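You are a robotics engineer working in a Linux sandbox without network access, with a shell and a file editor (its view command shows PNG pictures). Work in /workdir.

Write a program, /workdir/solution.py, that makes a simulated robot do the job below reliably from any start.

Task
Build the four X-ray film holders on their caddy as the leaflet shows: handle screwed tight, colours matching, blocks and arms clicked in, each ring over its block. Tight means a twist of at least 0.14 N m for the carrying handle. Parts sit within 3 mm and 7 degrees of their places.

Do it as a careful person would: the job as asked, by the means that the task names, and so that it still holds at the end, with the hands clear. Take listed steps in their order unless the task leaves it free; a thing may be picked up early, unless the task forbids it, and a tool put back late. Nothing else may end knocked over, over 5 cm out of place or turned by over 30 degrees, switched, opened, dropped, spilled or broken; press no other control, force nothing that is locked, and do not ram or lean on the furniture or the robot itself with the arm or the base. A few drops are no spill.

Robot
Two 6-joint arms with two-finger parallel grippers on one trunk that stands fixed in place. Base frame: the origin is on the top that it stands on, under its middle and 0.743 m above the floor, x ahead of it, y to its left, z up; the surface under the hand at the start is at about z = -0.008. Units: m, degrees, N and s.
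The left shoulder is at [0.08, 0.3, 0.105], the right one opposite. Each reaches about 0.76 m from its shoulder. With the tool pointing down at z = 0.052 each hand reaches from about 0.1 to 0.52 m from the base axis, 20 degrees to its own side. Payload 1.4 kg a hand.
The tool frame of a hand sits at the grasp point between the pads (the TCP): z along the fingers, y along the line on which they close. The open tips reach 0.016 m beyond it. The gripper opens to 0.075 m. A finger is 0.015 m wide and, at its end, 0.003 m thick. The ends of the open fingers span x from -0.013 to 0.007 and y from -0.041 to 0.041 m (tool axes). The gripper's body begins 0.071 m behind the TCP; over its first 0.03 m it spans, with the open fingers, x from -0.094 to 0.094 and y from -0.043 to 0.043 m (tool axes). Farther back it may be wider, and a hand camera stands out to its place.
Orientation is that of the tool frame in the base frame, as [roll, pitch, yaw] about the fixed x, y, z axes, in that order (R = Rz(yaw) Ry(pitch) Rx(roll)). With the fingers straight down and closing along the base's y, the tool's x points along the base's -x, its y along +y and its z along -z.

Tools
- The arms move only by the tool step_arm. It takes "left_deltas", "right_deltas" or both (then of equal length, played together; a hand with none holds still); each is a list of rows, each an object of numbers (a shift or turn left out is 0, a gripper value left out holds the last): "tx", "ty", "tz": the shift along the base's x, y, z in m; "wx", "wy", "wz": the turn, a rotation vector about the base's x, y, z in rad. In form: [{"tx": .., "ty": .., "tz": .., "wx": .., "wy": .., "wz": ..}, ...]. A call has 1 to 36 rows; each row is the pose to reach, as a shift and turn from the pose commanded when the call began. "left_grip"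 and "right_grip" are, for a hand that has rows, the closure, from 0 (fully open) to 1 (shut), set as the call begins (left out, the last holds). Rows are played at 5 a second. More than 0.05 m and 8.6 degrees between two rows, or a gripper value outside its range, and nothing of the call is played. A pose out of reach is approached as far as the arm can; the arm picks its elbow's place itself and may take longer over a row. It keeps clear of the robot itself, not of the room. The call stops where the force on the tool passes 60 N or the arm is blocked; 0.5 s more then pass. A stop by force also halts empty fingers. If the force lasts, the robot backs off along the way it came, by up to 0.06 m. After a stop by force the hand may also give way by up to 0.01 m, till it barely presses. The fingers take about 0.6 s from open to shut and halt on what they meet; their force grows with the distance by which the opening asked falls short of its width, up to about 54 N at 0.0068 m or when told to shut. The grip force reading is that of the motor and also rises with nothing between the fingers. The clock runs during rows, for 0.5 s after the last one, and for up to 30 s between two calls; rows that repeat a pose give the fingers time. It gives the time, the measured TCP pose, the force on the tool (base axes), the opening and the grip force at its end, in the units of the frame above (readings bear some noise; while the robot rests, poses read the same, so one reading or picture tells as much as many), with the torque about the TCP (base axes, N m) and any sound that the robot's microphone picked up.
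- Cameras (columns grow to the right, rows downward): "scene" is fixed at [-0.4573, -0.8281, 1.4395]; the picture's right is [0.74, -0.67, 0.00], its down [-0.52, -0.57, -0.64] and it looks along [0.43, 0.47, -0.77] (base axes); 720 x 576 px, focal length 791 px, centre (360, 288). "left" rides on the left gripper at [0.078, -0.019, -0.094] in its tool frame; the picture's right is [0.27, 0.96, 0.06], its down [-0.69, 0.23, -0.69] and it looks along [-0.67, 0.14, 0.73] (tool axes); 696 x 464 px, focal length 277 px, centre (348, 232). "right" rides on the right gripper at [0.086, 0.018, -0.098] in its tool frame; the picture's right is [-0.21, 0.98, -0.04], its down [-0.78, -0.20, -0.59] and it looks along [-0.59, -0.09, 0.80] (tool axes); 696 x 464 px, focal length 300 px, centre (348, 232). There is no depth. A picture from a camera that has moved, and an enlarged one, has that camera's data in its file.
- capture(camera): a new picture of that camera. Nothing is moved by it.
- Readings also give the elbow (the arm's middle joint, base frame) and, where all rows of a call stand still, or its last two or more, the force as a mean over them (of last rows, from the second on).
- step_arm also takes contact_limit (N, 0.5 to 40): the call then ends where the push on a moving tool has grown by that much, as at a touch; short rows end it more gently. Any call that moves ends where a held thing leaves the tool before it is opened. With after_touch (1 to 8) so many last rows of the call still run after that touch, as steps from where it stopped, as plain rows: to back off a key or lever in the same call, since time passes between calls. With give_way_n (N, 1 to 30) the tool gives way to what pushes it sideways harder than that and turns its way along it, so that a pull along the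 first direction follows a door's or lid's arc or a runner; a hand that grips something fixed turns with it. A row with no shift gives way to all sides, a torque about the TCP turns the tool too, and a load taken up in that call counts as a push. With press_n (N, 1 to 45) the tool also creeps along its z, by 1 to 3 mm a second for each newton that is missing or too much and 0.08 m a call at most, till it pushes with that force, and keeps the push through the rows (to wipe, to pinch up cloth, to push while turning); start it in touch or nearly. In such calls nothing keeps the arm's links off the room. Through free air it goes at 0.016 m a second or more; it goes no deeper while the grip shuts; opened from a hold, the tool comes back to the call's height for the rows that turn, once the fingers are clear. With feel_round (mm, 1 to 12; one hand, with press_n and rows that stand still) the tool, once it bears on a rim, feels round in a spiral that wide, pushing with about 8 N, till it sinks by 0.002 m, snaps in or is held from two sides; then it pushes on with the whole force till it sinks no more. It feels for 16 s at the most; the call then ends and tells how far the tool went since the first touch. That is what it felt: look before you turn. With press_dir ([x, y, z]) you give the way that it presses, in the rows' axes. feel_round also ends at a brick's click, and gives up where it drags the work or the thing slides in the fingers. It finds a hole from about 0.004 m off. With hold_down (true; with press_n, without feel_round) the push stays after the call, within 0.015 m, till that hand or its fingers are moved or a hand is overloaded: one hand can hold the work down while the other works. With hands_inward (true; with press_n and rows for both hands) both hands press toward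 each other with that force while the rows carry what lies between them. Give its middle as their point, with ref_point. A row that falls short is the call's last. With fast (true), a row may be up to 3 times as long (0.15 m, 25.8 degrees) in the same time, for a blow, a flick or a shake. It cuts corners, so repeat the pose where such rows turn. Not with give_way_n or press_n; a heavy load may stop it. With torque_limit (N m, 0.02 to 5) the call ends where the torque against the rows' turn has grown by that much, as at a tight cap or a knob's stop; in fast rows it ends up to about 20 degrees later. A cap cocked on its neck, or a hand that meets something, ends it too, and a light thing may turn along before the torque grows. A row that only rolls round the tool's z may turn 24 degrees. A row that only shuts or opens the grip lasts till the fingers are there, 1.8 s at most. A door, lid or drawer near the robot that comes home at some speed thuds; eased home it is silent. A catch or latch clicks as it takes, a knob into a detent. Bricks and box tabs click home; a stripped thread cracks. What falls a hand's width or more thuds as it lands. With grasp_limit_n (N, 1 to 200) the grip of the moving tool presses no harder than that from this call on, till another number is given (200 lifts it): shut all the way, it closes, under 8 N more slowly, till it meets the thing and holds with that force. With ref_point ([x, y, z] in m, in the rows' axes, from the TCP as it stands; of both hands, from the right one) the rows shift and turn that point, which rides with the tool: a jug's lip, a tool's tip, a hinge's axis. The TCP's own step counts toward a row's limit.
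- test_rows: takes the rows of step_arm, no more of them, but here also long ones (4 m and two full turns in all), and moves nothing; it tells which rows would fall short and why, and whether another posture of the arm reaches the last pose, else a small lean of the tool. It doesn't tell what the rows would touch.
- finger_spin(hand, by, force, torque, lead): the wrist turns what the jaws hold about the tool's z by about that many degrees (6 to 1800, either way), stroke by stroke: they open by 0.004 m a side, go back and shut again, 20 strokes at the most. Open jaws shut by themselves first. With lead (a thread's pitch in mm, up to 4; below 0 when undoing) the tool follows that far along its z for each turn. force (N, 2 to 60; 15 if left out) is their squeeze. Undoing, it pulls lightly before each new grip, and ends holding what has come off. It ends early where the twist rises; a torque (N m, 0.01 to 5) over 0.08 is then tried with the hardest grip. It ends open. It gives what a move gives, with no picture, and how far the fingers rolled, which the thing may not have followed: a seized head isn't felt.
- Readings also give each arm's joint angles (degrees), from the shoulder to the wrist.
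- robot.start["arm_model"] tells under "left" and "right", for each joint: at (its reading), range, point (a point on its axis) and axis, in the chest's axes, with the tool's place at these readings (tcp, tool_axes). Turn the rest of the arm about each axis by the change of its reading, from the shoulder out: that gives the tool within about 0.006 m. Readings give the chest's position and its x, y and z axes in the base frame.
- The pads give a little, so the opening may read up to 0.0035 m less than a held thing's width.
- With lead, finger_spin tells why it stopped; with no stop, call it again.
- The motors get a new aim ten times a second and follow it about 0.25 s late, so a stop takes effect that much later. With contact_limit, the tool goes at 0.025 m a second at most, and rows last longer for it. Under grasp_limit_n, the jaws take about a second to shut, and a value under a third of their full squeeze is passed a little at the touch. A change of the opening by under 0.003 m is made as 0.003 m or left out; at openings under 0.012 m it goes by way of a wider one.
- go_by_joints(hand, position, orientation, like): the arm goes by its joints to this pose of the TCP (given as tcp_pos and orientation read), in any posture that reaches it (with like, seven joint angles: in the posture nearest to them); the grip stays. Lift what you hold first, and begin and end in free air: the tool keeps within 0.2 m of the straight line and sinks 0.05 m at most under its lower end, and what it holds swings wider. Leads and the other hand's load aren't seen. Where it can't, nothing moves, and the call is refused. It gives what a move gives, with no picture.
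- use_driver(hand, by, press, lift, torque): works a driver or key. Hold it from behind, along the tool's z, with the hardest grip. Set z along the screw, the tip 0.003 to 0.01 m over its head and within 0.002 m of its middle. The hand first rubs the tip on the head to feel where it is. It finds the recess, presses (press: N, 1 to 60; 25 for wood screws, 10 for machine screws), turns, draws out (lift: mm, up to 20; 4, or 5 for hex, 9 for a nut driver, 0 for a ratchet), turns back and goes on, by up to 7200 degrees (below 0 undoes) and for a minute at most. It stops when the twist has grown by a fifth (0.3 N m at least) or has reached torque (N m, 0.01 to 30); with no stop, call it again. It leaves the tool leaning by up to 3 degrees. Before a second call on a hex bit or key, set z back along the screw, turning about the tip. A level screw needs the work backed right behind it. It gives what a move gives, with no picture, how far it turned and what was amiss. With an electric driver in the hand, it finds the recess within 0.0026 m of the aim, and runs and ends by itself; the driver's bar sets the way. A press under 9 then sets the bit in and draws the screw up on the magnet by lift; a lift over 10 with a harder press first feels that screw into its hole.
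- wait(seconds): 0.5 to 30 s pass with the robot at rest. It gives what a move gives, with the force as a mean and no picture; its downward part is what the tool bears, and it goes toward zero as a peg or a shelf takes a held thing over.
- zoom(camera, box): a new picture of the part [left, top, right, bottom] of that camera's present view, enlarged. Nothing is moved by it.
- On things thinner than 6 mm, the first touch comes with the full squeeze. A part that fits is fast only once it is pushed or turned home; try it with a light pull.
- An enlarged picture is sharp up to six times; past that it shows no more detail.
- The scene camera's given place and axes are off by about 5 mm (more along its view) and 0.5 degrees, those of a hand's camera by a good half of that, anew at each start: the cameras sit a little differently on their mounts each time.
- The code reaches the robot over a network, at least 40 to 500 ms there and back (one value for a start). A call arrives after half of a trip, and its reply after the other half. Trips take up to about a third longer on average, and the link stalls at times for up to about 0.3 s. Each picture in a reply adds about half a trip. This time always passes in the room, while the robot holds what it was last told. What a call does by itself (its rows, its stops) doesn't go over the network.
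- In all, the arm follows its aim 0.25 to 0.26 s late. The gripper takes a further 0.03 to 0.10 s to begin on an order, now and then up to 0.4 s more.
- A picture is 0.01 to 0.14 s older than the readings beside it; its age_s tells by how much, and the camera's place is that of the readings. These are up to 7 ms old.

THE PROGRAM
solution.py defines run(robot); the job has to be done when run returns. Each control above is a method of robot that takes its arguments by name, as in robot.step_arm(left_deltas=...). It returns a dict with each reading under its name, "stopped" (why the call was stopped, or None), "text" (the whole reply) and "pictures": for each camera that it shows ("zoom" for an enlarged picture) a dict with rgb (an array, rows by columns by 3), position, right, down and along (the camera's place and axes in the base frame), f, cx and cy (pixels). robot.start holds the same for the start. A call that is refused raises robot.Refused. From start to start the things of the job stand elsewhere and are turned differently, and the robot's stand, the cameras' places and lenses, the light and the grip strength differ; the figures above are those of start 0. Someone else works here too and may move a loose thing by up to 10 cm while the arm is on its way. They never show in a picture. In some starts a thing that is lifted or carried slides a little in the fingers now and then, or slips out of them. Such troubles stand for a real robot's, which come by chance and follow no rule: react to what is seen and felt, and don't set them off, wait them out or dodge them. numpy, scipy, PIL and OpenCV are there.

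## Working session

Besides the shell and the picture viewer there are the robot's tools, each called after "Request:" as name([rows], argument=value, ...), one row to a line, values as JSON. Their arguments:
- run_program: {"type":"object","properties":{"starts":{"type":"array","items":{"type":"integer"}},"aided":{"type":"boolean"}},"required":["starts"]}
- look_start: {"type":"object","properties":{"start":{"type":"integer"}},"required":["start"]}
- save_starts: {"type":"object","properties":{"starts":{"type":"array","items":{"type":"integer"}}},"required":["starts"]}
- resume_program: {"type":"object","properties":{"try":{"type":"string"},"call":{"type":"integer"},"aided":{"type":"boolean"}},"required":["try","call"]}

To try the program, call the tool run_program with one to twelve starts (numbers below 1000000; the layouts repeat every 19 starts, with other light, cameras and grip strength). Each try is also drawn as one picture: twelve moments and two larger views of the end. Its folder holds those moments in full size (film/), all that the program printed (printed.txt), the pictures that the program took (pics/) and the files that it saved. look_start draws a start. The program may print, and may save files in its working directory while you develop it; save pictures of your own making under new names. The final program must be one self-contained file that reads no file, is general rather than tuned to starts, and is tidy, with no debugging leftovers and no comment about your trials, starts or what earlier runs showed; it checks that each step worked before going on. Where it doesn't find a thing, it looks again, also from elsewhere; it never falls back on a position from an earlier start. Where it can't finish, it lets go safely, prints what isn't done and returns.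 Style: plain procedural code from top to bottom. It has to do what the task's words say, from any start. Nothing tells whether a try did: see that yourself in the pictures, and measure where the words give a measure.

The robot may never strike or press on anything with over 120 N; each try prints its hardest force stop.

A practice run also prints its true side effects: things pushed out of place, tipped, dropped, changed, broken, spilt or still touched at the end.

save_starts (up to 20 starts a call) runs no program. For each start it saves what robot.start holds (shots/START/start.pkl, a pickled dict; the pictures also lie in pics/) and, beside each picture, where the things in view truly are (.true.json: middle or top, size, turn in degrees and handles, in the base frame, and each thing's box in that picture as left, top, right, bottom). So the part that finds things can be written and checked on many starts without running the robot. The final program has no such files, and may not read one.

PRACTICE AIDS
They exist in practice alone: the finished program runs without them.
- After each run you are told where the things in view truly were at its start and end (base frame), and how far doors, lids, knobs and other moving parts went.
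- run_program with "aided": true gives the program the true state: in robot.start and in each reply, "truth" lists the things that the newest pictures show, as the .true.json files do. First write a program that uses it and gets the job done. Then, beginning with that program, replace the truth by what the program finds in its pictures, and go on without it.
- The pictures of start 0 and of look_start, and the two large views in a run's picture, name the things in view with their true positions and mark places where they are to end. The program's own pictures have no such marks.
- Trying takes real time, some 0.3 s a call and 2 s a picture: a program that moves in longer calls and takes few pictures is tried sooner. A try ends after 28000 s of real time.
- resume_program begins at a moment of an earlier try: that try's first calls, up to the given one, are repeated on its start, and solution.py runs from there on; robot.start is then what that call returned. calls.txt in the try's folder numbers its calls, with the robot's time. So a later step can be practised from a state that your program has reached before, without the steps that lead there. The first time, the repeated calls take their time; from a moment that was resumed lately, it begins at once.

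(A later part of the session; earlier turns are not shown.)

```bash
cd /workdir/dev; ls -la . src; wc -l src/*
```

```text
.:
total 68
drwxr-xr-x 3 agent agent 4096 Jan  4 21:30 .
drwxr-xr-x 7 agent agent 4096 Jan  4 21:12 ..
-rw-r--r-- 1 agent agent 2989 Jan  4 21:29 dims1.py
-rw-r--r-- 1 agent agent 4601 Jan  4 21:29 dims2.py
-rw-r--r-- 1 agent agent 1967 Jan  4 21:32 dims3.py
-rw-r--r-- 1 agent agent 4322 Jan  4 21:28 dv.py
-rw-r--r-- 1 agent agent 1354 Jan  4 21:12 kin.py
-rw-r--r-- 1 agent agent  683 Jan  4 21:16 mont.py
-rw-r--r-- 1 agent agent 2075 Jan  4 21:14 mv0.py
drwxr-xr-x 2 agent agent 4096 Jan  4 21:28 src
-rw-r--r-- 1 agent agent 1371 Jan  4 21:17 t1.py
-rw-r--r-- 1 agent agent 1924 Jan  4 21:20 t2.py
-rw-r--r-- 1 agent agent  993 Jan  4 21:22 t3.py
-rw-r--r-- 1 agent agent 1854 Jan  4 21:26 t4.py

src:
total 32
drwxr-xr-x 2 agent agent 4096 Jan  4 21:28 .
drwxr-xr-x 3 agent agent 4096 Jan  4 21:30 ..
-rw-r--r-- 1 agent agent 2207 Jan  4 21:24 00_head.py
-rw-r--r-- 1 agent agent 3040 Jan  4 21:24 10_kin.py
-rw-r--r-- 1 agent agent 2878 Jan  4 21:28 20_shape.py
-rw-r--r-- 1 agent agent 8525 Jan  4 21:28 30_vision.py
   71 src/00_head.py
   74 src/10_kin.py
   51 src/20_shape.py
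  165 src/30_vision.py
  361 total
```

```bash
cd /workdir/dev; cat src/00_head.py src/10_kin.py src/20_shape.py src/30_vision.py
```

```text
"""Builds the four X-ray film holders on their caddy, in the order of the leaflet."""
import itertools

import cv2
import numpy as np
from scipy.spatial import ConvexHull
from scipy.spatial.transform import Rotation

HANDS = ("left", "right")
OTHER = {"left": "right", "right": "left"}
MM = 0.001
DEG = np.pi / 180
X, Y, Z = np.eye(3)

S = {}          # state of the run: the robot, its last reply, both arms and the things seen


class Setback(Exception):
    """A step did not work; the part has to be looked for and tried anew."""


# ---------------------------------------------------------------- poses

def unit(v):
    return v / np.linalg.norm(v, axis=-1, keepdims=True)


def pose(p=(0, 0, 0), R=np.eye(3)):
    p, R = np.asarray(p, float), np.asarray(R, float)
    T = np.zeros(np.broadcast_shapes(p.shape[:-1], R.shape[:-2]) + (4, 4))
    T[..., :3, :3], T[..., :3, 3], T[..., 3, 3] = R, p, 1
    return T


def turn(axis, angle):
    """Pose (or stack of poses) that turns about a unit axis through the origin."""
    a = np.asarray(angle, float)[..., None, None]
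    K = np.zeros((4, 4))
    K[:3, :3] = [[0, -axis[2], axis[1]], [axis[2], 0, -axis[0]], [-axis[1], axis[0], 0]]
    return np.eye(4) + np.sin(a) * K + (1 - np.cos(a)) * (K @ K)


def inv(T):
    Rt = np.swapaxes(T[..., :3, :3], -1, -2)
    return pose(-(Rt @ T[..., :3, 3:])[..., 0], Rt)


def place(T, points):
    """Points given in the frame T, in the frame that T is given in."""
    points = np.asarray(points, float)
    if points.ndim == 1:
        return T[..., :3, :3] @ points + T[..., :3, 3]
    return points @ np.swapaxes(T[..., :3, :3], -1, -2) + T[..., None, :3, 3]


def nudged(T, d):
    """T shifted by d[:3] and turned about its own origin by the rotation vector d[3:]."""
    return pose(T[:3, 3] + d[:3], cv2.Rodrigues(np.asarray(d[3:6], float))[0] @ T[:3, :3])


def offset(T, origin):
    """The nudge that takes origin to T."""
    R = T[..., :3, :3] @ np.swapaxes(origin[..., :3, :3], -1, -2)
    w = Rotation.from_matrix(R.reshape(-1, 3, 3)).as_rotvec().reshape(R.shape[:-1])
    return np.concatenate([T[..., :3, 3] - origin[..., :3, 3], w], -1)


def norm(v):
    return np.linalg.norm(v, axis=-1)


# ---------------------------------------------------------------- kinematics

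SHOULDER_OUT, UPPER_ARM, FOREARM, WRIST_LINK = 0.02, 0.264, (0.245, 0, 0.06), 0.074
WRIST_IN_TOOL = np.array([-0.044, 0, -0.1663])
LINKS = [pose(p) for p in ((0, 0, 0), (SHOULDER_OUT, 0, 0), (0, 0, UPPER_ARM), FOREARM,
                           (WRIST_LINK, 0, 0), (0, 0, 0))]
AXES = (Z, Y, Y, Y, Z, X)
FLANGE = turn(Y, 90 * DEG) @ pose(-WRIST_IN_TOOL)
USED_JOINTS = [0, 1, 3, 4, 5, 6]


def angles_of(hand, degrees):
    """Joint readings as right-handed angles about AXES."""
    s = -1 if hand == "left" else 1
    used = np.asarray(degrees, float)[..., USED_JOINTS]
    return (used - [0, 0, 90, 0, 90, 0]) * [s, 1, 1, 1, -s, s] * DEG


def link_frames(hand, q):
    """The frames of the six links and of the tool."""
    frames, T = [], pose(S[hand]["base"])
    for i in range(6):
        T = T @ LINKS[i] @ turn(AXES[i], q[..., i])
        frames.append(T)
    return frames + [T @ FLANGE]


def forward(hand, q):
    return link_frames(hand, q)[-1]


def inverse(hand, T):
    """Elbow-up joint angles for tool poses; NaN where the arm is too short."""
    w = place(T, WRIST_IN_TOOL) - S[hand]["base"]
    q1 = np.arctan2(w[..., 1], w[..., 0])
    R = (turn(Z, -q1) @ T @ inv(FLANGE))[..., :3, :3]
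    pitch = np.arctan2(-R[..., 2, 0], R[..., 0, 0])
    pitch = np.where(pitch < -2, pitch + 2 * np.pi, pitch)
    q5 = np.arcsin(np.clip(R[..., 1, 0], -1, 1))
    q6 = np.arctan2(-R[..., 1, 2], R[..., 1, 1])
    r = np.hypot(w[..., 0], w[..., 1]) - SHOULDER_OUT - WRIST_LINK * np.cos(pitch)
    z = w[..., 2] + WRIST_LINK * np.sin(pitch)
    fore, kink = norm(FOREARM), np.arctan2(FOREARM[0], FOREARM[2])
    cosine = (r * r + z * z - UPPER_ARM ** 2 - fore ** 2) / (2 * UPPER_ARM * fore)
    bend = np.arccos(np.where(np.abs(cosine) < 1, cosine, np.nan))
    q2 = np.arctan2(r, z) - np.arctan2(fore * np.sin(bend), UPPER_ARM + fore * np.cos(bend))
    q3 = bend - kink
    return np.stack([q1, q2, q3, pitch - q2 - q3, q5, q6], -1)


def joint_room(hand, q):
    """How far the joints are from their ends; negative where a posture can't be taken."""
    low, high = S[hand]["limits"]
    return np.nan_to_num(np.minimum(q - low, high - q).min(-1), nan=-1.0)


def jacobian(hand, q):
    frames = link_frames(hand, q)
    tcp = frames[-1][..., :3, 3]
    axes = [F[..., :3, :3] @ a for F, a in zip(frames, AXES)]
    return np.stack([np.concatenate([np.cross(a, tcp - F[..., :3, 3]), a], -1)
                     for F, a in zip(frames, axes)], -1)


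def read_joints(hand, reply):
    """The motors' angles, sharpened with the finer reading of the tool's position."""
    q = angles_of(hand, reply[hand + "_joint angles"])
    R = Rotation.from_euler("xyz", reply[hand + "_orientation"], degrees=True).as_matrix()
    weight = np.repeat([0.1 * DEG / (0.1 * MM), 1], 3)
    A = jacobian(hand, q) * weight[:, None]
    b = offset(pose(reply[hand + "_tcp_pos"], R), forward(hand, q)) * weight
    return q + np.linalg.solve(A.T @ A + np.eye(6), A.T @ b)


# ---------------------------------------------------------------- shapes

def box(xs, ys, zs, radius=0.0):
    """Corner points of a box, with its edges rounded by the radius."""
    corners = np.array(list(itertools.product(xs, ys, zs)), float)
    inward = np.sign(corners.mean(0) - corners) * radius * (2 - np.sqrt(2))
    return np.unique(np.concatenate([corners + inward * (1 - axis) for axis in (X, Y, Z)]), axis=0)


def lathe(profile, sides=24):
    """Points of a body of revolution about z, from (radius, z) pairs."""
    a = np.arange(sides) * 2 * np.pi / sides
    return np.concatenate([np.c_[r * np.cos(a), r * np.sin(a), np.full(sides, z)] for r, z in profile])


def shape(solids, scale, spacing=1.2 * MM):
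    """A body made of convex solids, each (tone, points in mm): its faces and points along its edges."""
    planes, samples = [], []
    for index, (_, points) in enumerate(solids):
        hull = ConvexHull(np.asarray(points, float))
        faces = hull.equations
        planes.append(faces[np.unique(faces.round(5) + 0.0, axis=0, return_index=True)[1]] * [1, 1, 1, scale * MM])
        for i, k in np.ndindex(hull.neighbors.shape):
            j = hull.neighbors[i, k]
            if i < j and faces[i, :3] @ faces[j, :3] < 0.9999:
                a, b = hull.points[np.delete(hull.simplices[i], k)] * scale * MM
                count = int(np.clip(round(norm(b - a) / spacing), 1, 40))
                samples += [np.r_[a + (b - a) * (n + 0.5) / count, unit(b - a), faces[i, :3], faces[j, :3], index]
                            for n in range(count)]
    samples = np.array(samples)
    corners = [np.asarray(points, float) * scale * MM for _, points in solids]
    low, high = np.array([c.min(0) for c in corners]), np.array([c.max(0) for c in corners])
    middle = (low.min(0) + high.max(0)) / 2
    return dict(tones=np.array([tone for tone, _ in solids]), corners=corners, points=np.concatenate(corners),
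                planes=np.concatenate(planes), first=np.cumsum([0] + [len(p) for p in planes[:-1]]),
                at=samples[:, :3], along=samples[:, 3:6], normals=samples[:, 6:12].reshape(-1, 2, 3),
                owner=samples[:, 12].astype(int), low=low, high=high, middle=middle,
                radius=norm(np.concatenate(corners) - middle).max())


def ray_entry(body, eye, targets, swell=0.0):
    """Where the rays from eye (0) to targets (1) enter each solid of the body; inf where they miss it."""
    normals = body["planes"][:, :3]
    height = normals @ eye + body["planes"][:, 3] - swell
    rate = (targets - eye) @ normals.T
    t = -height / np.where(np.abs(rate) < 1e-12, 1e-12, rate)
    enter = np.maximum.reduceat(np.where(rate <= -1e-12, t, 0), body["first"], axis=1)
    leave = np.minimum.reduceat(np.where(rate > -1e-12, t, np.inf), body["first"], axis=1)
    return np.where(enter < leave, enter, np.inf)


# ---------------------------------------------------------------- pictures

HUES = {"red": 3, "yellow": 48, "green": 135, "blue": 218}


def prepared(shot, camera):
    """A picture with its camera's pose, brightness and colour coordinates."""
    rgb = cv2.GaussianBlur(shot["rgb"].astype(np.float32), (0, 0), 0.9)
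    few = rgb[::6, ::6].reshape(-1, 3)
    plain = few[np.ptp(few, axis=1) < 0.35 * few.max(1)]
    if len(plain) > 100:
        rgb *= (plain.mean() / plain.mean(0)) ** 0.7
    r, g, b = cv2.split(rgb)
    layers = cv2.merge([r - (g + b) / 2, (g - b) * 0.866, np.maximum(np.maximum(r, g), b), (r + g + b) / 3])
    return dict(layers=layers, camera=camera, f=shot["f"], centre=np.array([shot["cx"], shot["cy"]]) - 0.5,
                size=np.array(rgb.shape[1::-1]))


def colour_of(layers, hue):
    """Chroma along a hue, and the saturation of that hue alone."""
    c, s = np.cos(hue * DEG), np.sin(hue * DEG)
    chroma = layers[..., 0] * c + layers[..., 1] * s
    astray = np.abs(layers[..., 1] * c - layers[..., 0] * s)
    pure = chroma - 2.5 * np.maximum(astray - 0.3 * chroma, 0)
    return chroma, np.maximum(pure, 0) / (layers[..., 2] + 8)


def project(picture, points):
    """Pixels and depths of points."""
    local = place(inv(picture["camera"]), points)
    depth = np.maximum(local[..., 2], 1e-4)
    return local[..., :2] / depth[..., None] * picture["f"] + picture["centre"], depth


def in_frame(picture, pixels, border=0):
    return ((pixels >= border) & (pixels <= picture["size"] - 1 - border)).all(-1)


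def sight_line(picture, pixels):
    flat = (np.asarray(pixels, float) - picture["centre"]) / picture["f"]
    return unit(np.concatenate([flat, np.ones_like(flat[..., :1])], -1)) @ picture["camera"][:3, :3].T


def sample(image, pixels):
    pixels = pixels.astype(np.float32)
    return cv2.remap(image, pixels[..., 0], pixels[..., 1], cv2.INTER_LINEAR, borderMode=cv2.BORDER_REPLICATE)


def hidden(eye, points, screens, tones=None):
    """Which points lie behind one of the screens (body, pose, swell), or before one of their own tone."""
    covered = np.zeros(len(points), bool)
    rays = points - eye
    reach = norm(rays)
    for body, T, swell in screens:
        aside = norm(np.cross(rays, place(T, body["middle"]) - eye)) / reach
        near = np.flatnonzero(~covered & (aside < body["radius"] + 2 * swell))
        if len(near):
            back = inv(T)
            entry = ray_entry(body, place(back, eye), place(back, points[near]), swell)
            blocked = entry < (1 - (1.5 * MM + swell) / reach[near])[:, None]
            if tones is not None:
                blocked |= np.isfinite(entry) & (tones[near, None] == body["tones"])
            covered[near] = blocked.any(1)
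    return covered


def outline(picture, body, T, screens, most=500):
    """The body's edge points that the picture shows: indices, outward directions, which are creases."""
    eye = picture["camera"][:3, 3]
    rays = unit(body["at"] - place(inv(T), eye))
    facing = -np.einsum("nkc,nc->nk", body["normals"], rays)
    tones = body["tones"][body["owner"]]
    sharp = np.einsum("nc,nc->n", body["normals"][:, 0], body["normals"][:, 1]) < 0.3
    crease = (facing.min(1) > 0.15) & sharp & (tones == "steel")
    index = np.flatnonzero(((facing[:, 0] * facing[:, 1] < 0) | crease) & (tones != "unseen"))
    index = index[in_frame(picture, project(picture, place(T, body["at"][index]))[0], 3)]
    index = index[::len(index) // most + 1]
    outward = unit(np.cross(body["along"][index], rays[index]))
    outward *= np.where(np.einsum("nc,nc->n", outward, body["normals"][index].sum(1)) < 0, -1, 1)[:, None]
    beside = place(T, body["at"][index] + 0.4 * MM * outward)
    seen = ~hidden(eye, beside, [(body, T, 0.0)] + screens, np.where(crease[index], "", tones[index]))
    return index[seen], outward[seen], crease[index[seen]]


def edge_profiles(picture, body, T, screens, reach, coloured_only=False):
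    """Along the normal of each visible edge point, how much the picture looks like that edge."""
    index, outward, crease = outline(picture, body, T, screens)
    tones = body["tones"][body["owner"][index]]
    hue = np.array([HUES.get(tone, -1) for tone in tones], float)
    if coloured_only and (hue >= 0).sum() > 12:
        index, outward, crease, tones, hue = (a[hue >= 0] for a in (index, outward, crease, tones, hue))
    if len(index) < 6:
        return None
    points = body["at"][index]
    pixels, depth = project(picture, place(T, points))
    tangent = project(picture, place(T, points + 1e-4 * body["along"][index]))[0] - pixels
    normal = unit(tangent[:, ::-1] * [1, -1] + 1e-12)
    away = project(picture, place(T, points + 1e-4 * outward))[0] - pixels
    normal *= np.where((normal * away).sum(1) < 0, -1, 1)[:, None]
    grain = np.median(depth) / picture["f"]
    half = int(np.clip(reach / grain, 3, 70))
    steps = np.arange(-half - 3, half + 4)
    strip = pixels[:, None] + steps[:, None] * normal[:, None]
    sideways = normal[:, None, ::-1] * [1.5, -1.5]
    layers = sum(sample(picture["layers"], strip + k * sideways) for k in (-1, 0, 1)) / 3
    chroma, purity = colour_of(layers, hue[:, None])
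    chroma_drop = np.maximum(chroma[:, 2:-4] - chroma[:, 4:-2], 0)
    inner, outer = purity[:, :-6], purity[:, 6:]
    border = np.clip((inner - outer - 0.08) / 0.25, 0, 1) * np.clip((inner - 0.15) / 0.15, 0, 1)
    change = layers[:, 2:-4] - layers[:, 4:-2]
    contrast = np.where((tones == "white")[:, None], np.maximum(change[..., 3], 0),
                        norm(change * [0.5, 0.5, 0, 1]))
    slope = np.where(hue[:, None] >= 0, chroma_drop, contrast)
    strength = np.where(hue[:, None] >= 0, border * slope / (slope + 6), slope ** 2 / (slope ** 2 + 25))
    before, here, after = slope[:, :-2], slope[:, 1:-1], slope[:, 2:]
    peak = (here >= before) & (here > after)
    where = steps[4:-4] + 0.5 * (after - before) / np.where(peak, 2 * here - before - after, np.inf)
    return dict(picture=picture, points=points, pixels=pixels, normal=normal, where=where, grain=grain, half=half,
                strength=strength[:, 1:-1] * peak, tones=tones, crease=crease, owner=body["owner"][index])


def edge_errors(edges, T, width):
    """Each edge point's distance in pixels from its likeliest edge, its weight, and its slopes by a nudge."""
    picture = edges["picture"]
    points = place(T, edges["points"])
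    pixels, depth = project(picture, points)
    gaps = edges["where"] - ((pixels - edges["pixels"]) * edges["normal"]).sum(1)[:, None]
    merit = edges["strength"] / (1 + (gaps / width) ** 2) ** 2
    best = (np.arange(len(gaps)), merit.argmax(1))
    lean = -((pixels - picture["centre"]) * edges["normal"]).sum(1)
    slope = np.c_[edges["normal"] * picture["f"], lean] / depth[:, None] @ picture["camera"][:3, :3].T
    return gaps[best], merit[best], np.c_[slope, np.cross(points - T[:3, 3], slope)]


def fit(views, body, T, reach, doubt, prior=None):
    """Moves a body until its edges lie on those in the views, each a picture and its screens.

    doubt gives how far the pose may lie from the prior, as six nudges. Returns the pose, the
    share of the outline that was found, and the information that the pictures hold on the pose."""
    prior = T if prior is None else prior
    stiffness = np.diag(1 / np.asarray(doubt, float) ** 2)
    reaches = [reach]
    while reaches[-1] > 1.0 * MM:
        reaches.append(reaches[-1] * 0.6)
    for reach in reaches + [reaches[-1]]:
        found = [edge_profiles(picture, body, T, screens, reach, reach > 2.5 * MM) for picture, screens in views]
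        found = [edges for edges in found if edges]
        if not found:
            return T, 0.0, np.zeros((6, 6))
        for narrowing in (1.0, 0.7, 0.5, 0.35):
            information, pull = np.zeros((6, 6)), np.zeros(6)
            for edges in found:
                width = max(edges["half"] * narrowing, 1.3)
                gap, weight, slope = edge_errors(edges, T, width)
                weight = weight / (1.5 + 0.5 * width) ** 2
                information += slope.T @ (slope * weight[:, None])
                pull += slope.T @ (gap * weight)
            T = nudged(T, np.linalg.solve(information + stiffness, pull - stiffness @ offset(T, prior)))
    hits = []
    for edges in found:
        gap, weight, _ = edge_errors(edges, T, max(2.0, 0.5 * MM / edges["grain"]))
        hits.append(weight[~edges["crease"]] > 0.15)
    return T, np.concatenate(hits).mean(), information
```

```bash
cd /workdir/dev; cat dv.py; echo ------; cat dims1.py; echo ------; cat dims2.py; echo ------; cat dims3.py; echo -----; cat t4.py
```

```text
import glob,json,pickle,time,sys,os
for f in sorted(glob.glob('/workdir/dev/src/*.py')): exec(compile(open(f).read(),f,'exec'))
np.set_printoptions(precision=2,suppress=True,linewidth=200)
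def load_png(f):
    j=json.load(open(f[:-4]+'.json'));j['rgb']=cv2.imread(f)[:,:,::-1].copy();return shot_pic(j)
def shot_pic(j,T=None):
    if T is None:
        R=Rotation.from_matrix(np.array([j['right'],j['down'],j['along']]).T).as_matrix();T=pose(j['position'],R)
    p=prepared(j,T);p['rgb']=j['rgb'];return p
def draw(pic,items,screens=[],im=None):
    im=pic['rgb'][:,:,::-1].copy() if im is None else im
    for body,T in items:
        i,o,c=outline(pic,body,T,screens,2000)
        for u in project(pic,place(T,body['at'][i]))[0]: cv2.circle(im,(int(u[0]*8),int(u[1]*8)),8,(255,0,255),-1,cv2.LINE_AA,3)
    return im
def mont(ims,cols,out='/tmp/m.png',sc=1.0):
    ims=[cv2.resize(i,None,fx=sc,fy=sc,interpolation=cv2.INTER_AREA) for i in ims]
    H=max(i.shape[0] for i in ims);W=max(i.shape[1] for i in ims);rows=(len(ims)+cols-1)//cols
    M=np.zeros((rows*H,cols*W,3),np.uint8)
    for k,im in enumerate(ims): M[k//cols*H:k//cols*H+im.shape[0],k%cols*W:k%cols*W+im.shape[1]]=im
    cv2.imwrite(out,M)
def label(im,t):
    cv2.putText(im,t,(4,16),0,0.55,(0,0,0),3,cv2.LINE_AA);cv2.putText(im,t,(4,16),0,0.55,(0,255,255),1,cv2.LINE_AA);return im
def truth(start):
    d={}
    for c in ('scene','left','right'):
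        for t in json.load(open(f'/workdir/shots/{start}/pics/000_{c}.true.json'))['things']: d[t['name']]=t
    return d
def fit_dims(build,par,free,obs,rounds=5,reach=1.2e-3,soft=3.0):
    """obs: list of dict(key,views,T,scale); build(par,key)->solids. Edge points follow the two nearest collinear corners."""
    for it in range(rounds):
        n=len(free);Hs=np.eye(n)/soft**2;gs=np.zeros(n);res=[];cache={}
        for o in obs:
            k=(o['key'],o['scale'])
            if k not in cache:
                sol=build(par,o['key']);b=shape(sol,o['scale'])
                dc=np.array([(np.concatenate([np.asarray(p,float) for _,p in build({**par,f:par[f]+1e-3},o['key'])])*o['scale']*MM-b['points'])/1e-3 for f in free])
                D={};st=np.cumsum([0]+[len(c) for c in b['corners']])
                for P,t,w in zip(b['at'],b['along'],b['owner']):
                    c=b['corners'][w]-P;al=c@t;on=norm(np.cross(c,t))<1e-6
                    ia=np.argmin(np.where(on&(al>0),al,9));ib=np.argmin(np.where(on&(al<0),-al,9));u=-al[ib]/(al[ia]-al[ib])
                    D[P.tobytes()]=dc[:,st[w]+ia]*u+dc[:,st[w]+ib]*(1-u)
                cache[k]=b,D
            b,D=cache[k];o['body']=b
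            doubt=o.get('doubt',[.02]*3+[.3]*3)
            o['T'],o['q'],_=fit(o['views'],b,o['T'],reach*(2 if it<2 else 1),doubt,o.get('prior'))
            A=[];r=[];W=[]
            for pic,scr in o['views']:
                e=edge_profiles(pic,b,o['T'],scr,reach*(2.5 if it<2 else 1))
                if not e: continue
                gap,w,sl=edge_errors(e,o['T'],max(1.5,e['half']*(0.6 if it<rounds-2 else 0.3)))
                d=np.array([D[P.tobytes()] for P in e['points']])
                A.append(np.c_[sl,np.einsum('nc,nkc->nk',sl[:,:3]@o['T'][:3,:3],d)]);r.append(gap);W.append(w)
            A=np.concatenate(A);r=np.concatenate(r);W=np.concatenate(W);res.append(np.sqrt((W*r*r).sum()/W.sum()))
            H=A.T@(A*W[:,None]);g=A.T@(r*W);K=np.diag(1/np.array(doubt)**2);H[:6,:6]+=K
            if 'prior' in o: g[:6]-=K@offset(o['T'],o['prior'])
            Hi=np.linalg.inv(H[:6,:6]);Hs+=H[6:,6:]-H[6:,:6]@Hi@H[:6,6:];gs+=g[6:]-H[6:,:6]@Hi@g[:6]
        d=np.linalg.solve(Hs,gs)
        for f,x in zip(free,d): par[f]+=x
    sd=np.sqrt(np.diag(np.linalg.inv(Hs)))
    print(' '.join('%s=%.2f(%.2f)'%(f,par[f],s) for f,s in zip(free,sd)));print('rms',np.array(res),'q',np.array([o['q'] for o in obs]))
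def centre_on(pic,body,T,col):
    m=colour_of(pic['layers'],HUES[col])[1]>0.4
    n,l,st,ce=cv2.connectedComponentsWithStats(m.astype(np.uint8));i=1+np.argmax(st[1:,4])
    pts=np.concatenate([c for c,t in zip(body['corners'],body['tones']) if t==col][:1 if 'steel' in body['tones'] else 99])
    u,d=project(pic,place(T,pts));a=sight_line(pic,(u.min(0)+u.max(0))/2);b=sight_line(pic,st[i,:2]+st[i,2:4]/2)
    C=pic['camera'];return nudged(C,np.r_[0,0,0,np.cross(a,b)])@inv(C)@T
------
exec(open('/workdir/dev/dv.py').read())
BASE={'blue':(40,26),'yellow':(32,42),'red':(36,46),'green':(42,34)}
def build(p,key):
    col,kind=key.split()
    if kind=='block':
        a,b=p[col+'a']/2,p[col+'b']/2;o=p[col+'o']
        return [(col,box((-a,a),(-b,b),(0,p['bt']))),(col,box((o-p['px']/2,o+p['px']/2),(-p['py']/2,p['py']/2),(1,p['bh'])))]
    if kind=='ring':
        c=-p['rc'];s=[];n=32
        for i in range(n):
            s.append((col,[(c+r*np.cos(a),r*np.sin(a),z) for r in (p['ri'],p['ro']) for a in (2*np.pi*i/n,2*np.pi*(i+1)/n) for z in (0,p['rh'])]))
        k=p['boss']/2
        return s+[(col,box((-k,k),(-k,k),(0,p['bossh']))),(col,box((c+p['ro']-2,-k+1),(-p['neck']/2,p['neck']/2),(0,p['neckh'])))]
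    w=p['w']/2;cx=p['cx']/2;cy=p['cy']/2;L=p['L'];k=p['col']/2;pw=p['pw']/2;t=p['tipw']/2;t2=p['ptipw']/2
    return [(col,box((-cx,cx),(-cy,cy),(0,p['ch']),p['cr'])),(col,box((L-k,L+k),(-k,k),(p['c0'],p['c1']),p['kr'])),
      ('steel',box((cx-1,L),(-w,w),(p['b0'],p['b1']))),
      ('steel',np.r_[box((L-w,L+w),(-w,w),(p['b0'],p['top']-p['tipl'])),box((L-t,L+t),(-t,t),(p['top'],))]),
      ('steel',np.r_[box((-pw,pw),(-pw,pw),(1,-p['peg']+p['ptipl'])),box((-t2,t2),(-t2,t2),(-p['peg'],))])]
par=dict(bt=4,px=13,py=18,bh=32,rc=46,ri=28,ro=34,rh=5,boss=13,bossh=14,neck=10,neckh=5,w=5,cx=14,cy=16,ch=16,cr=1.5,L=38,col=11,c0=45,c1=50,kr=1,b0=0,b1=5,top=96,tipl=3,tipw=2.5,pw=5,peg=13,ptipl=3,ptipw=2.5);par["top"]=95
for c in BASE: par.update({c+'a':BASE[c][0],c+'b':BASE[c][1],c+'o':7})
Tr=truth(0);s=0.775/0.8;obs=[]
for n,key in ((4,'yellow block'),(8,'yellow block'),(12,'yellow block'),(45,'red block'),(49,'red block'),(54,'blue block'),(18,'yellow ring'),(22,'yellow ring'),(28,'red arm'),(33,'red arm')):
    col,kind=key.split();pic=load_png('/workdir/runs/005_start0/pics/%03d_zoom.png'%n);b=shape(build(par,key),s)
    t=Tr[col+{'block':' bite block','ring':' aiming ring','arm':' aiming arm'}[kind]];best=None
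    for roll in ((90,-90) if t['tilt']>45 else (0,)):
      for yaw in (range(0,360,10) if t['tilt']>45 else (t['yaw'],t['yaw']+180)):
        T=pose(t['centre'])@turn(Z,yaw*DEG)@turn(X,roll*DEG)@pose(-b['middle'])
        T,q,_=fit([(pic,[])],b,centre_on(pic,b,T,col),0.008,[.01]*3+[.15]*3)
        e=edge_profiles(pic,b,T,[],0.003,True)
        if e: q=(edge_errors(e,T,10)[1]).sum()/(len(e['points'])+300)
        if best is None or q>best[1]: best=T,q
    views=[(pic,[])]
    if kind=='arm': views.append((load_png('/workdir/runs/005_start0/pics/%03d_zoom.png'%(n+1)),[]))
    obs.append(dict(key=key,views=views,T=best[0],scale=s))
fit_dims(build,par,['bt','px','py','bh','yellowo','redo','blueo','yellowa','reda'],obs[:6],7)
fit_dims(build,par,['rc','ri','rh','boss','bossh','neck','neckh'],obs[6:8],7)
fit_dims(build,par,['w','cx','cy','ch','cr','top','col','c0','c1','kr','b0','b1','tipl','tipw','pw','peg','ptipl','ptipw'],obs[8:],9)
mont([draw(o['views'][0][0],[(o['body'],o['T'])]) for o in [obs[i] for i in (9,)]],1,sc=1.5)
------
exec(open('/workdir/dev/dv.py').read())
BASE={'blue':(40,26),'yellow':(32,42),'red':(36,46),'green':(42,34)}
Q={'blue':(1,1),'yellow':(1,-1),'red':(-1,1),'green':(-1,-1)}
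def build(p,key):
    if key=='caddy':
        R=p['cr'];a=np.arange(int(p['n'])+1)*np.pi/2/int(p['n'])
        out=[(sx*(p['cx']-R+R*np.cos(t)),sy*(p['cy']-R+R*np.sin(t)),z) for sx in(1,-1) for sy in (1,-1) for t in a for z in (0,-p['ct'])]
        s=[('white',out),('steel',lathe([(p['sr'],0),(p['sr'],p['sh']-p['sc']),(p['sr2'],p['sh'])],12))]
        for c,(sx,sy) in Q.items():
            hx,hy=BASE[c][1]/2+p['gap'],BASE[c][0]/2+p['gap'];o=np.array([sx*p['qx'],sy*p['qy'],0])
            prof=[(0,0),(p['wt'],0),(p['wt'],p['wh']),(p['wc'],p['wh']),(0,p['wl'])]
            for k in (1,-1):
                s.append((c,o+[(e*(hx+p['wt']),k*(hy+u),z) for u,z in prof for e in (1,-1)]))
                s.append((c,o+[(k*(hx+u),e*hy,z) for u,z in prof for e in (1,-1)]))
        return s
    if key=='stand': return [('white',box((-p['sa'],p['sb']),(-p['sw'],p['sw']),(-15,0))),('steel',box((-p['hw'],p['hw']),(-p['hw'],p['hw']),(-0.01,0.01)))]
    return [('steel',lathe([(p['fr'],0),(p['fr'],p['f0']),(p['fr2'],p['f1'])])),('steel',lathe([(p['r'],p['f1']-1),(p['r'],p['k0']+1)])),('dark',lathe([(p['kr2'],p['k0']),(p['kr'],p['k0']+p['kc']),(p['kr'],132-p['kc']),(p['kr2'],132)]))]
par=dict(cr=20,n=3,cx=90,cy=105,ct=16,sr=3,sh=10,sc=1,sr2=2,gap=0.3,qx=45,qy=56,wt=2.5,wh=5,wc=1.2,wl=3,sa=12,sb=46,sw=11,hw=3,fr=11,f0=3,fr2=6,f1=12,r=5,k0=112,kr=14,kr2=11,kc=3)
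L=pickle.load(open('/workdir/runs/007_start14/log.pkl','rb'));Tr=truth(14);s=.764/.8;t=Tr['holder caddy']
C=pose(t['centre'][:2]+[t['foot_top_z'][0]+.016*s])@turn(Z,(t['yaw']+90)*DEG)
b=shape(build(par,'caddy'),s);obs=[]
def blob(pic,col,near):
    m=colour_of(pic['layers'],HUES[col])[1]>0.35
    n,l,st,ce=cv2.connectedComponentsWithStats(m.astype(np.uint8));k=[i for i in range(1,n) if st[i,4]>100]
    i=min(k,key=lambda i:norm(ce[i]-near));return st[i,:2]+st[i,2:4]/2
def snap(pic,T,col,loc):
    u=project(pic,place(T,loc))[0];Cm=pic['camera'];return nudged(Cm,np.r_[0,0,0,np.cross(sight_line(pic,u),sight_line(pic,blob(pic,col,u)))])@inv(Cm)@T
for i in (4,16,22):
    pics=[shot_pic(e['pic']) for e in L[i:i+6]]
    T=snap(pics[0],C,'green',np.array([-.045,-.056,0])*s)
    for k in range(2): T,q,_=fit([(pics[0],[])],b,T,0.015,[.03]*3+[.2]*3)
    obs.append(dict(key='caddy',views=[(p,[]) for p in pics],T=T,scale=s))
T0=truth(0);t=T0['holder caddy'];s0=.775/.8;pic=load_png('/workdir/runs/002_start0/pics/004_zoom.png')
C0=pose(t['centre'][:2]+[t['foot_top_z'][0]+.016*s0])@turn(Z,(t['yaw']+90)*DEG)
T=fit([(pic,[])],b,snap(pic,C0,'green',np.array([-.045,-.056,0])*s0),.01,[.03]*3+[.2]*3)[0]
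obs.append(dict(key='caddy',views=[(pic,[])],T=T,scale=s0))
fit_dims(build,par,['cr','cx','ct','sr','sh','gap','qx','qy','wt','wh','wc','wl'],obs,7)
print([offset(o['T'],C if o['scale']==s else C0)*np.repeat([1000,57.3],3) for o in obs])
ims=[draw(obs[1]['views'][0][0],[(obs[1]['body'],obs[1]['T'])]),draw(obs[2]['views'][4][0],[(obs[2]['body'],obs[2]['T'])]),draw(pic,[(obs[3]['body'],obs[3]['T'])])]
Cf=obs[3]['T'];o2=[]
for n,us in ((5,[(482,274)]),(6,[(212,155),(303,80)])):
    pic=load_png('/workdir/runs/002_start0/pics/%03d_zoom.png'%n);pic['camera']=inv(Cf)@pic['camera']
    for u in us:
        d=sight_line(pic,u);e=pic['camera'][:3,3];P=e+d*((15-par['ct'])*s0*MM-e[2])/d[2];print('stand',P/s0*1000)
        T=pose(P)@turn(Z,np.sign(P[1])*np.pi/2)
        o2.append(dict(key='stand',views=[(pic,[])],T=T,prior=T,doubt=[.01,.01,1e-5,1e-4,1e-4,.1],scale=s0))
    if n==5:
        P=place(inv(C0),T0['carrying handle']['centre']);P[2]=-par['ct']*s0*MM;T=pose(P);print('handle',P/s0*1000)
        oh=dict(key='handle',views=[(pic,[])],T=T,prior=T,doubt=[.01,.01,1e-5,1e-4,1e-4,1e-4],scale=s0)
        for u,z in (((592,325),0),((457,58),0)):
            d=sight_line(pic,u);print('pin/corner',(e+d*((z-par['ct'])*s0*MM-e[2])/d[2])/s0*1000)
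fit_dims(build,par,['sa','sb','sw','hw'],o2,7,reach=2e-3)
pic=shot_pic(L[2]['pic']);d=sight_line(pic,(504,341));e=pic['camera'][:3,3];P=np.array(Tr['carrying handle']['centre'][:2]+[.003]);T=pose(e+d*norm(P-e))
oh2=dict(key='handle',views=[(pic,[]),(shot_pic(L[3]['pic']),[])],T=T,prior=T,doubt=[.001,.001,.003,1e-2,1e-2,1e-4],scale=s)
fit_dims(build,par,['fr','f0','fr2','f1','r','k0','kr','kr2','kc'],[oh,oh2],7,reach=2e-3)
ims+=[draw(oh['views'][0][0],[(o['body'],o['T']) for o in (oh,o2[0])]),draw(pic,[(oh2['body'],oh2['T'])]),draw(oh2['views'][1][0],[(oh2['body'],oh2['T'])])]
mont(ims,3,'/tmp/m2.png',0.9)
------
exec(open('/workdir/dev/dv.py').read())
def build(p,key):
    s=[]
    for k in (1,-1):
        lv=[box((p['b%d'%i],p['f%d'%i]),(k*(key/2+p['i%d'%i]),k*(key/2+p['o%d'%i])),(p['z%d'%i],)) for i in range(4)]
        s+=[('dark',np.r_[lv[i],lv[i+1]]) for i in range(3)]
    s.append(('unseen',box((-95,12),(-70,70),(-90,-47))))
    return s
par={}
for i,row in enumerate([(12.2,-4.4,7.5,-.8,1.8),(-13.7,-25.8,7.5,-.4,6.6),(-38,-47.4,7,1.3,17.3),(-50,-65,7,2,22.6)]):
    par.update({k+str(i):v for k,v in zip('zbfio',row)})
obs=[];own=[]
b=shape(build(par,75),1)
for f in sorted(glob.glob('/workdir/shots/*/start.pkl')):
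    s=pickle.load(open(f,'rb'))
    for h in HANDS:
        pic=shot_pic(s['pictures'][h]);Tt=pose(s[h+'_tcp_pos'],Rotation.from_euler('xyz',s[h+'_orientation'],degrees=True).as_matrix())
        pic['camera']=inv(Tt)@pic['camera'];d=[.003]*3+[.003]*3
        T=max((fit([(pic,[])],b,pose(o),.005,d,pose()) for o in ((0,0,0),(.003,0,.003),(-.003,0,-.003),(0,.004,0),(0,-.004,0))),key=lambda r:r[1])[0]
        own.append(dict(key=75,views=[(pic,[])],T=T,prior=pose(),doubt=d,scale=1))
L=pickle.load(open('/workdir/runs/007_start14/log.pkl','rb'))[:4]+pickle.load(open('/workdir/runs/006_start14/log.pkl','rb'))
for e,u in zip(L,[(379,481),(418,446),(372,468),(422,444),(315,483),(313,484)]):
    pic=shot_pic(e['pic']);s=e['r'];h='left';Tt=pose(s[h+'_tcp_pos'],Rotation.from_euler('xyz',s[h+'_orientation'],degrees=True).as_matrix())
    tip=place(Tt,[0,0,.008]);eye=pic['camera'][:3,3];Tt[:3,3]+=eye+sight_line(pic,u)*norm(tip-eye)-tip
    print(s['left_opening'],end=' ')
    obs.append(dict(key=75 if e['tag'][-1]=='0' else 0,views=[(pic,[])],T=Tt,prior=Tt,doubt=[.005]*3+[.04]*3,scale=1))
fit_dims(build,par,[k for k in par if k not in ('z2','z3')],obs+own,8,reach=1.5e-3,soft=1)
d=np.array([offset(o['T'],pose()) for o in own])*np.repeat([1000,57.3],3);print(d.mean(0),d.std(0))
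print(np.median(d[::2],0),np.median(d[1::2],0),d.min(0),d.max(0))-----
import pickle
LOG=[]
def play(paths,tag,**kw):
    a=dict(kw)
    for h,qs in paths.items():
        d=offset(forward(h,np.array(qs)),forward(h,S[h]['cmd']))
        a[h+'_deltas']=[dict(zip(('tx','ty','tz','wx','wy','wz'),map(float,r))) for r in d]
        S[h]['cmd']=np.array(qs[-1])
    r=S['robot'].step_arm(**a)
    for h in paths:
        S[h]['q']=read_joints(h,r)
        LOG.append(dict(tag=tag,h=h,cmd=S[h]['cmd'].copy(),q=S[h]['q'],F=np.r_[r[h+'_wrist_force'],r[h+'_torque']],text=r['text'],J=jacobian(h,S[h]['q'])))
def line(qs,tag,n):
    play({h:np.linspace(S[h]['cmd'],q,n+1)[1:] for h,q in qs.items()},tag)
def run(robot):
    s=robot.start;S['robot']=robot
    for h in HANDS:
        m=s['arm_model'][h];b=np.array(s['chest position'])+[m['point'][0][0],m['point'][0][1],m['point'][1][2]]
        S[h]=dict(base=b);S[h]['cmd']=S[h]['q']=read_joints(h,s)
    up={h:inverse(h,pose([0.36,S[h]['base'][1],0.22])@turn(Y,150*DEG)) for h in HANDS}
    line(up,'up',8)
    q0={'left':inverse('left',pose([0.3,0.55,0.1])@turn(Z,0.8)@turn(Y,175*DEG)),'right':inverse('right',pose([0.33,-0.05,0.08])@turn(Z,-0.3)@turn(Y,180*DEG))}
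    line({h:np.r_[q0[h][0],up[h][1:]] for h in HANDS},'swing',12)
    line(q0,'down',14)
    rng=np.random.default_rng(0)
    for mode in ('c1','c2','c3','v1','v2'):
        for i in range(7):
            t={h:q0[h]+rng.uniform(-.3,.3,6)*DEG for h in HANDS}
            amp={h:np.array([1.5,-2.5,2.5,2.5,2.5,2.5])*DEG for h in HANDS}
            if mode[0]=='v': amp={h:np.linalg.solve(jacobian(h,t[h]),[0,0,0.018,0,0,0])+np.array([1.2,0,0,0,-2,2])*DEG for h in HANDS}
            w={'c1':[1,1,0],'c2':[1,1,.66,.33,0],'c3':[1,1,.7,.45,.3,.2,.1,0],'v1':[1,1,.66,.33,0],'v2':[1,1,.7,.45,.3,.2,.1,0]}[mode]
            play({h:[t[h]+amp[h]*k for k in w] for h in HANDS},mode)
    pickle.dump(LOG,open('log.pkl','wb'))
```

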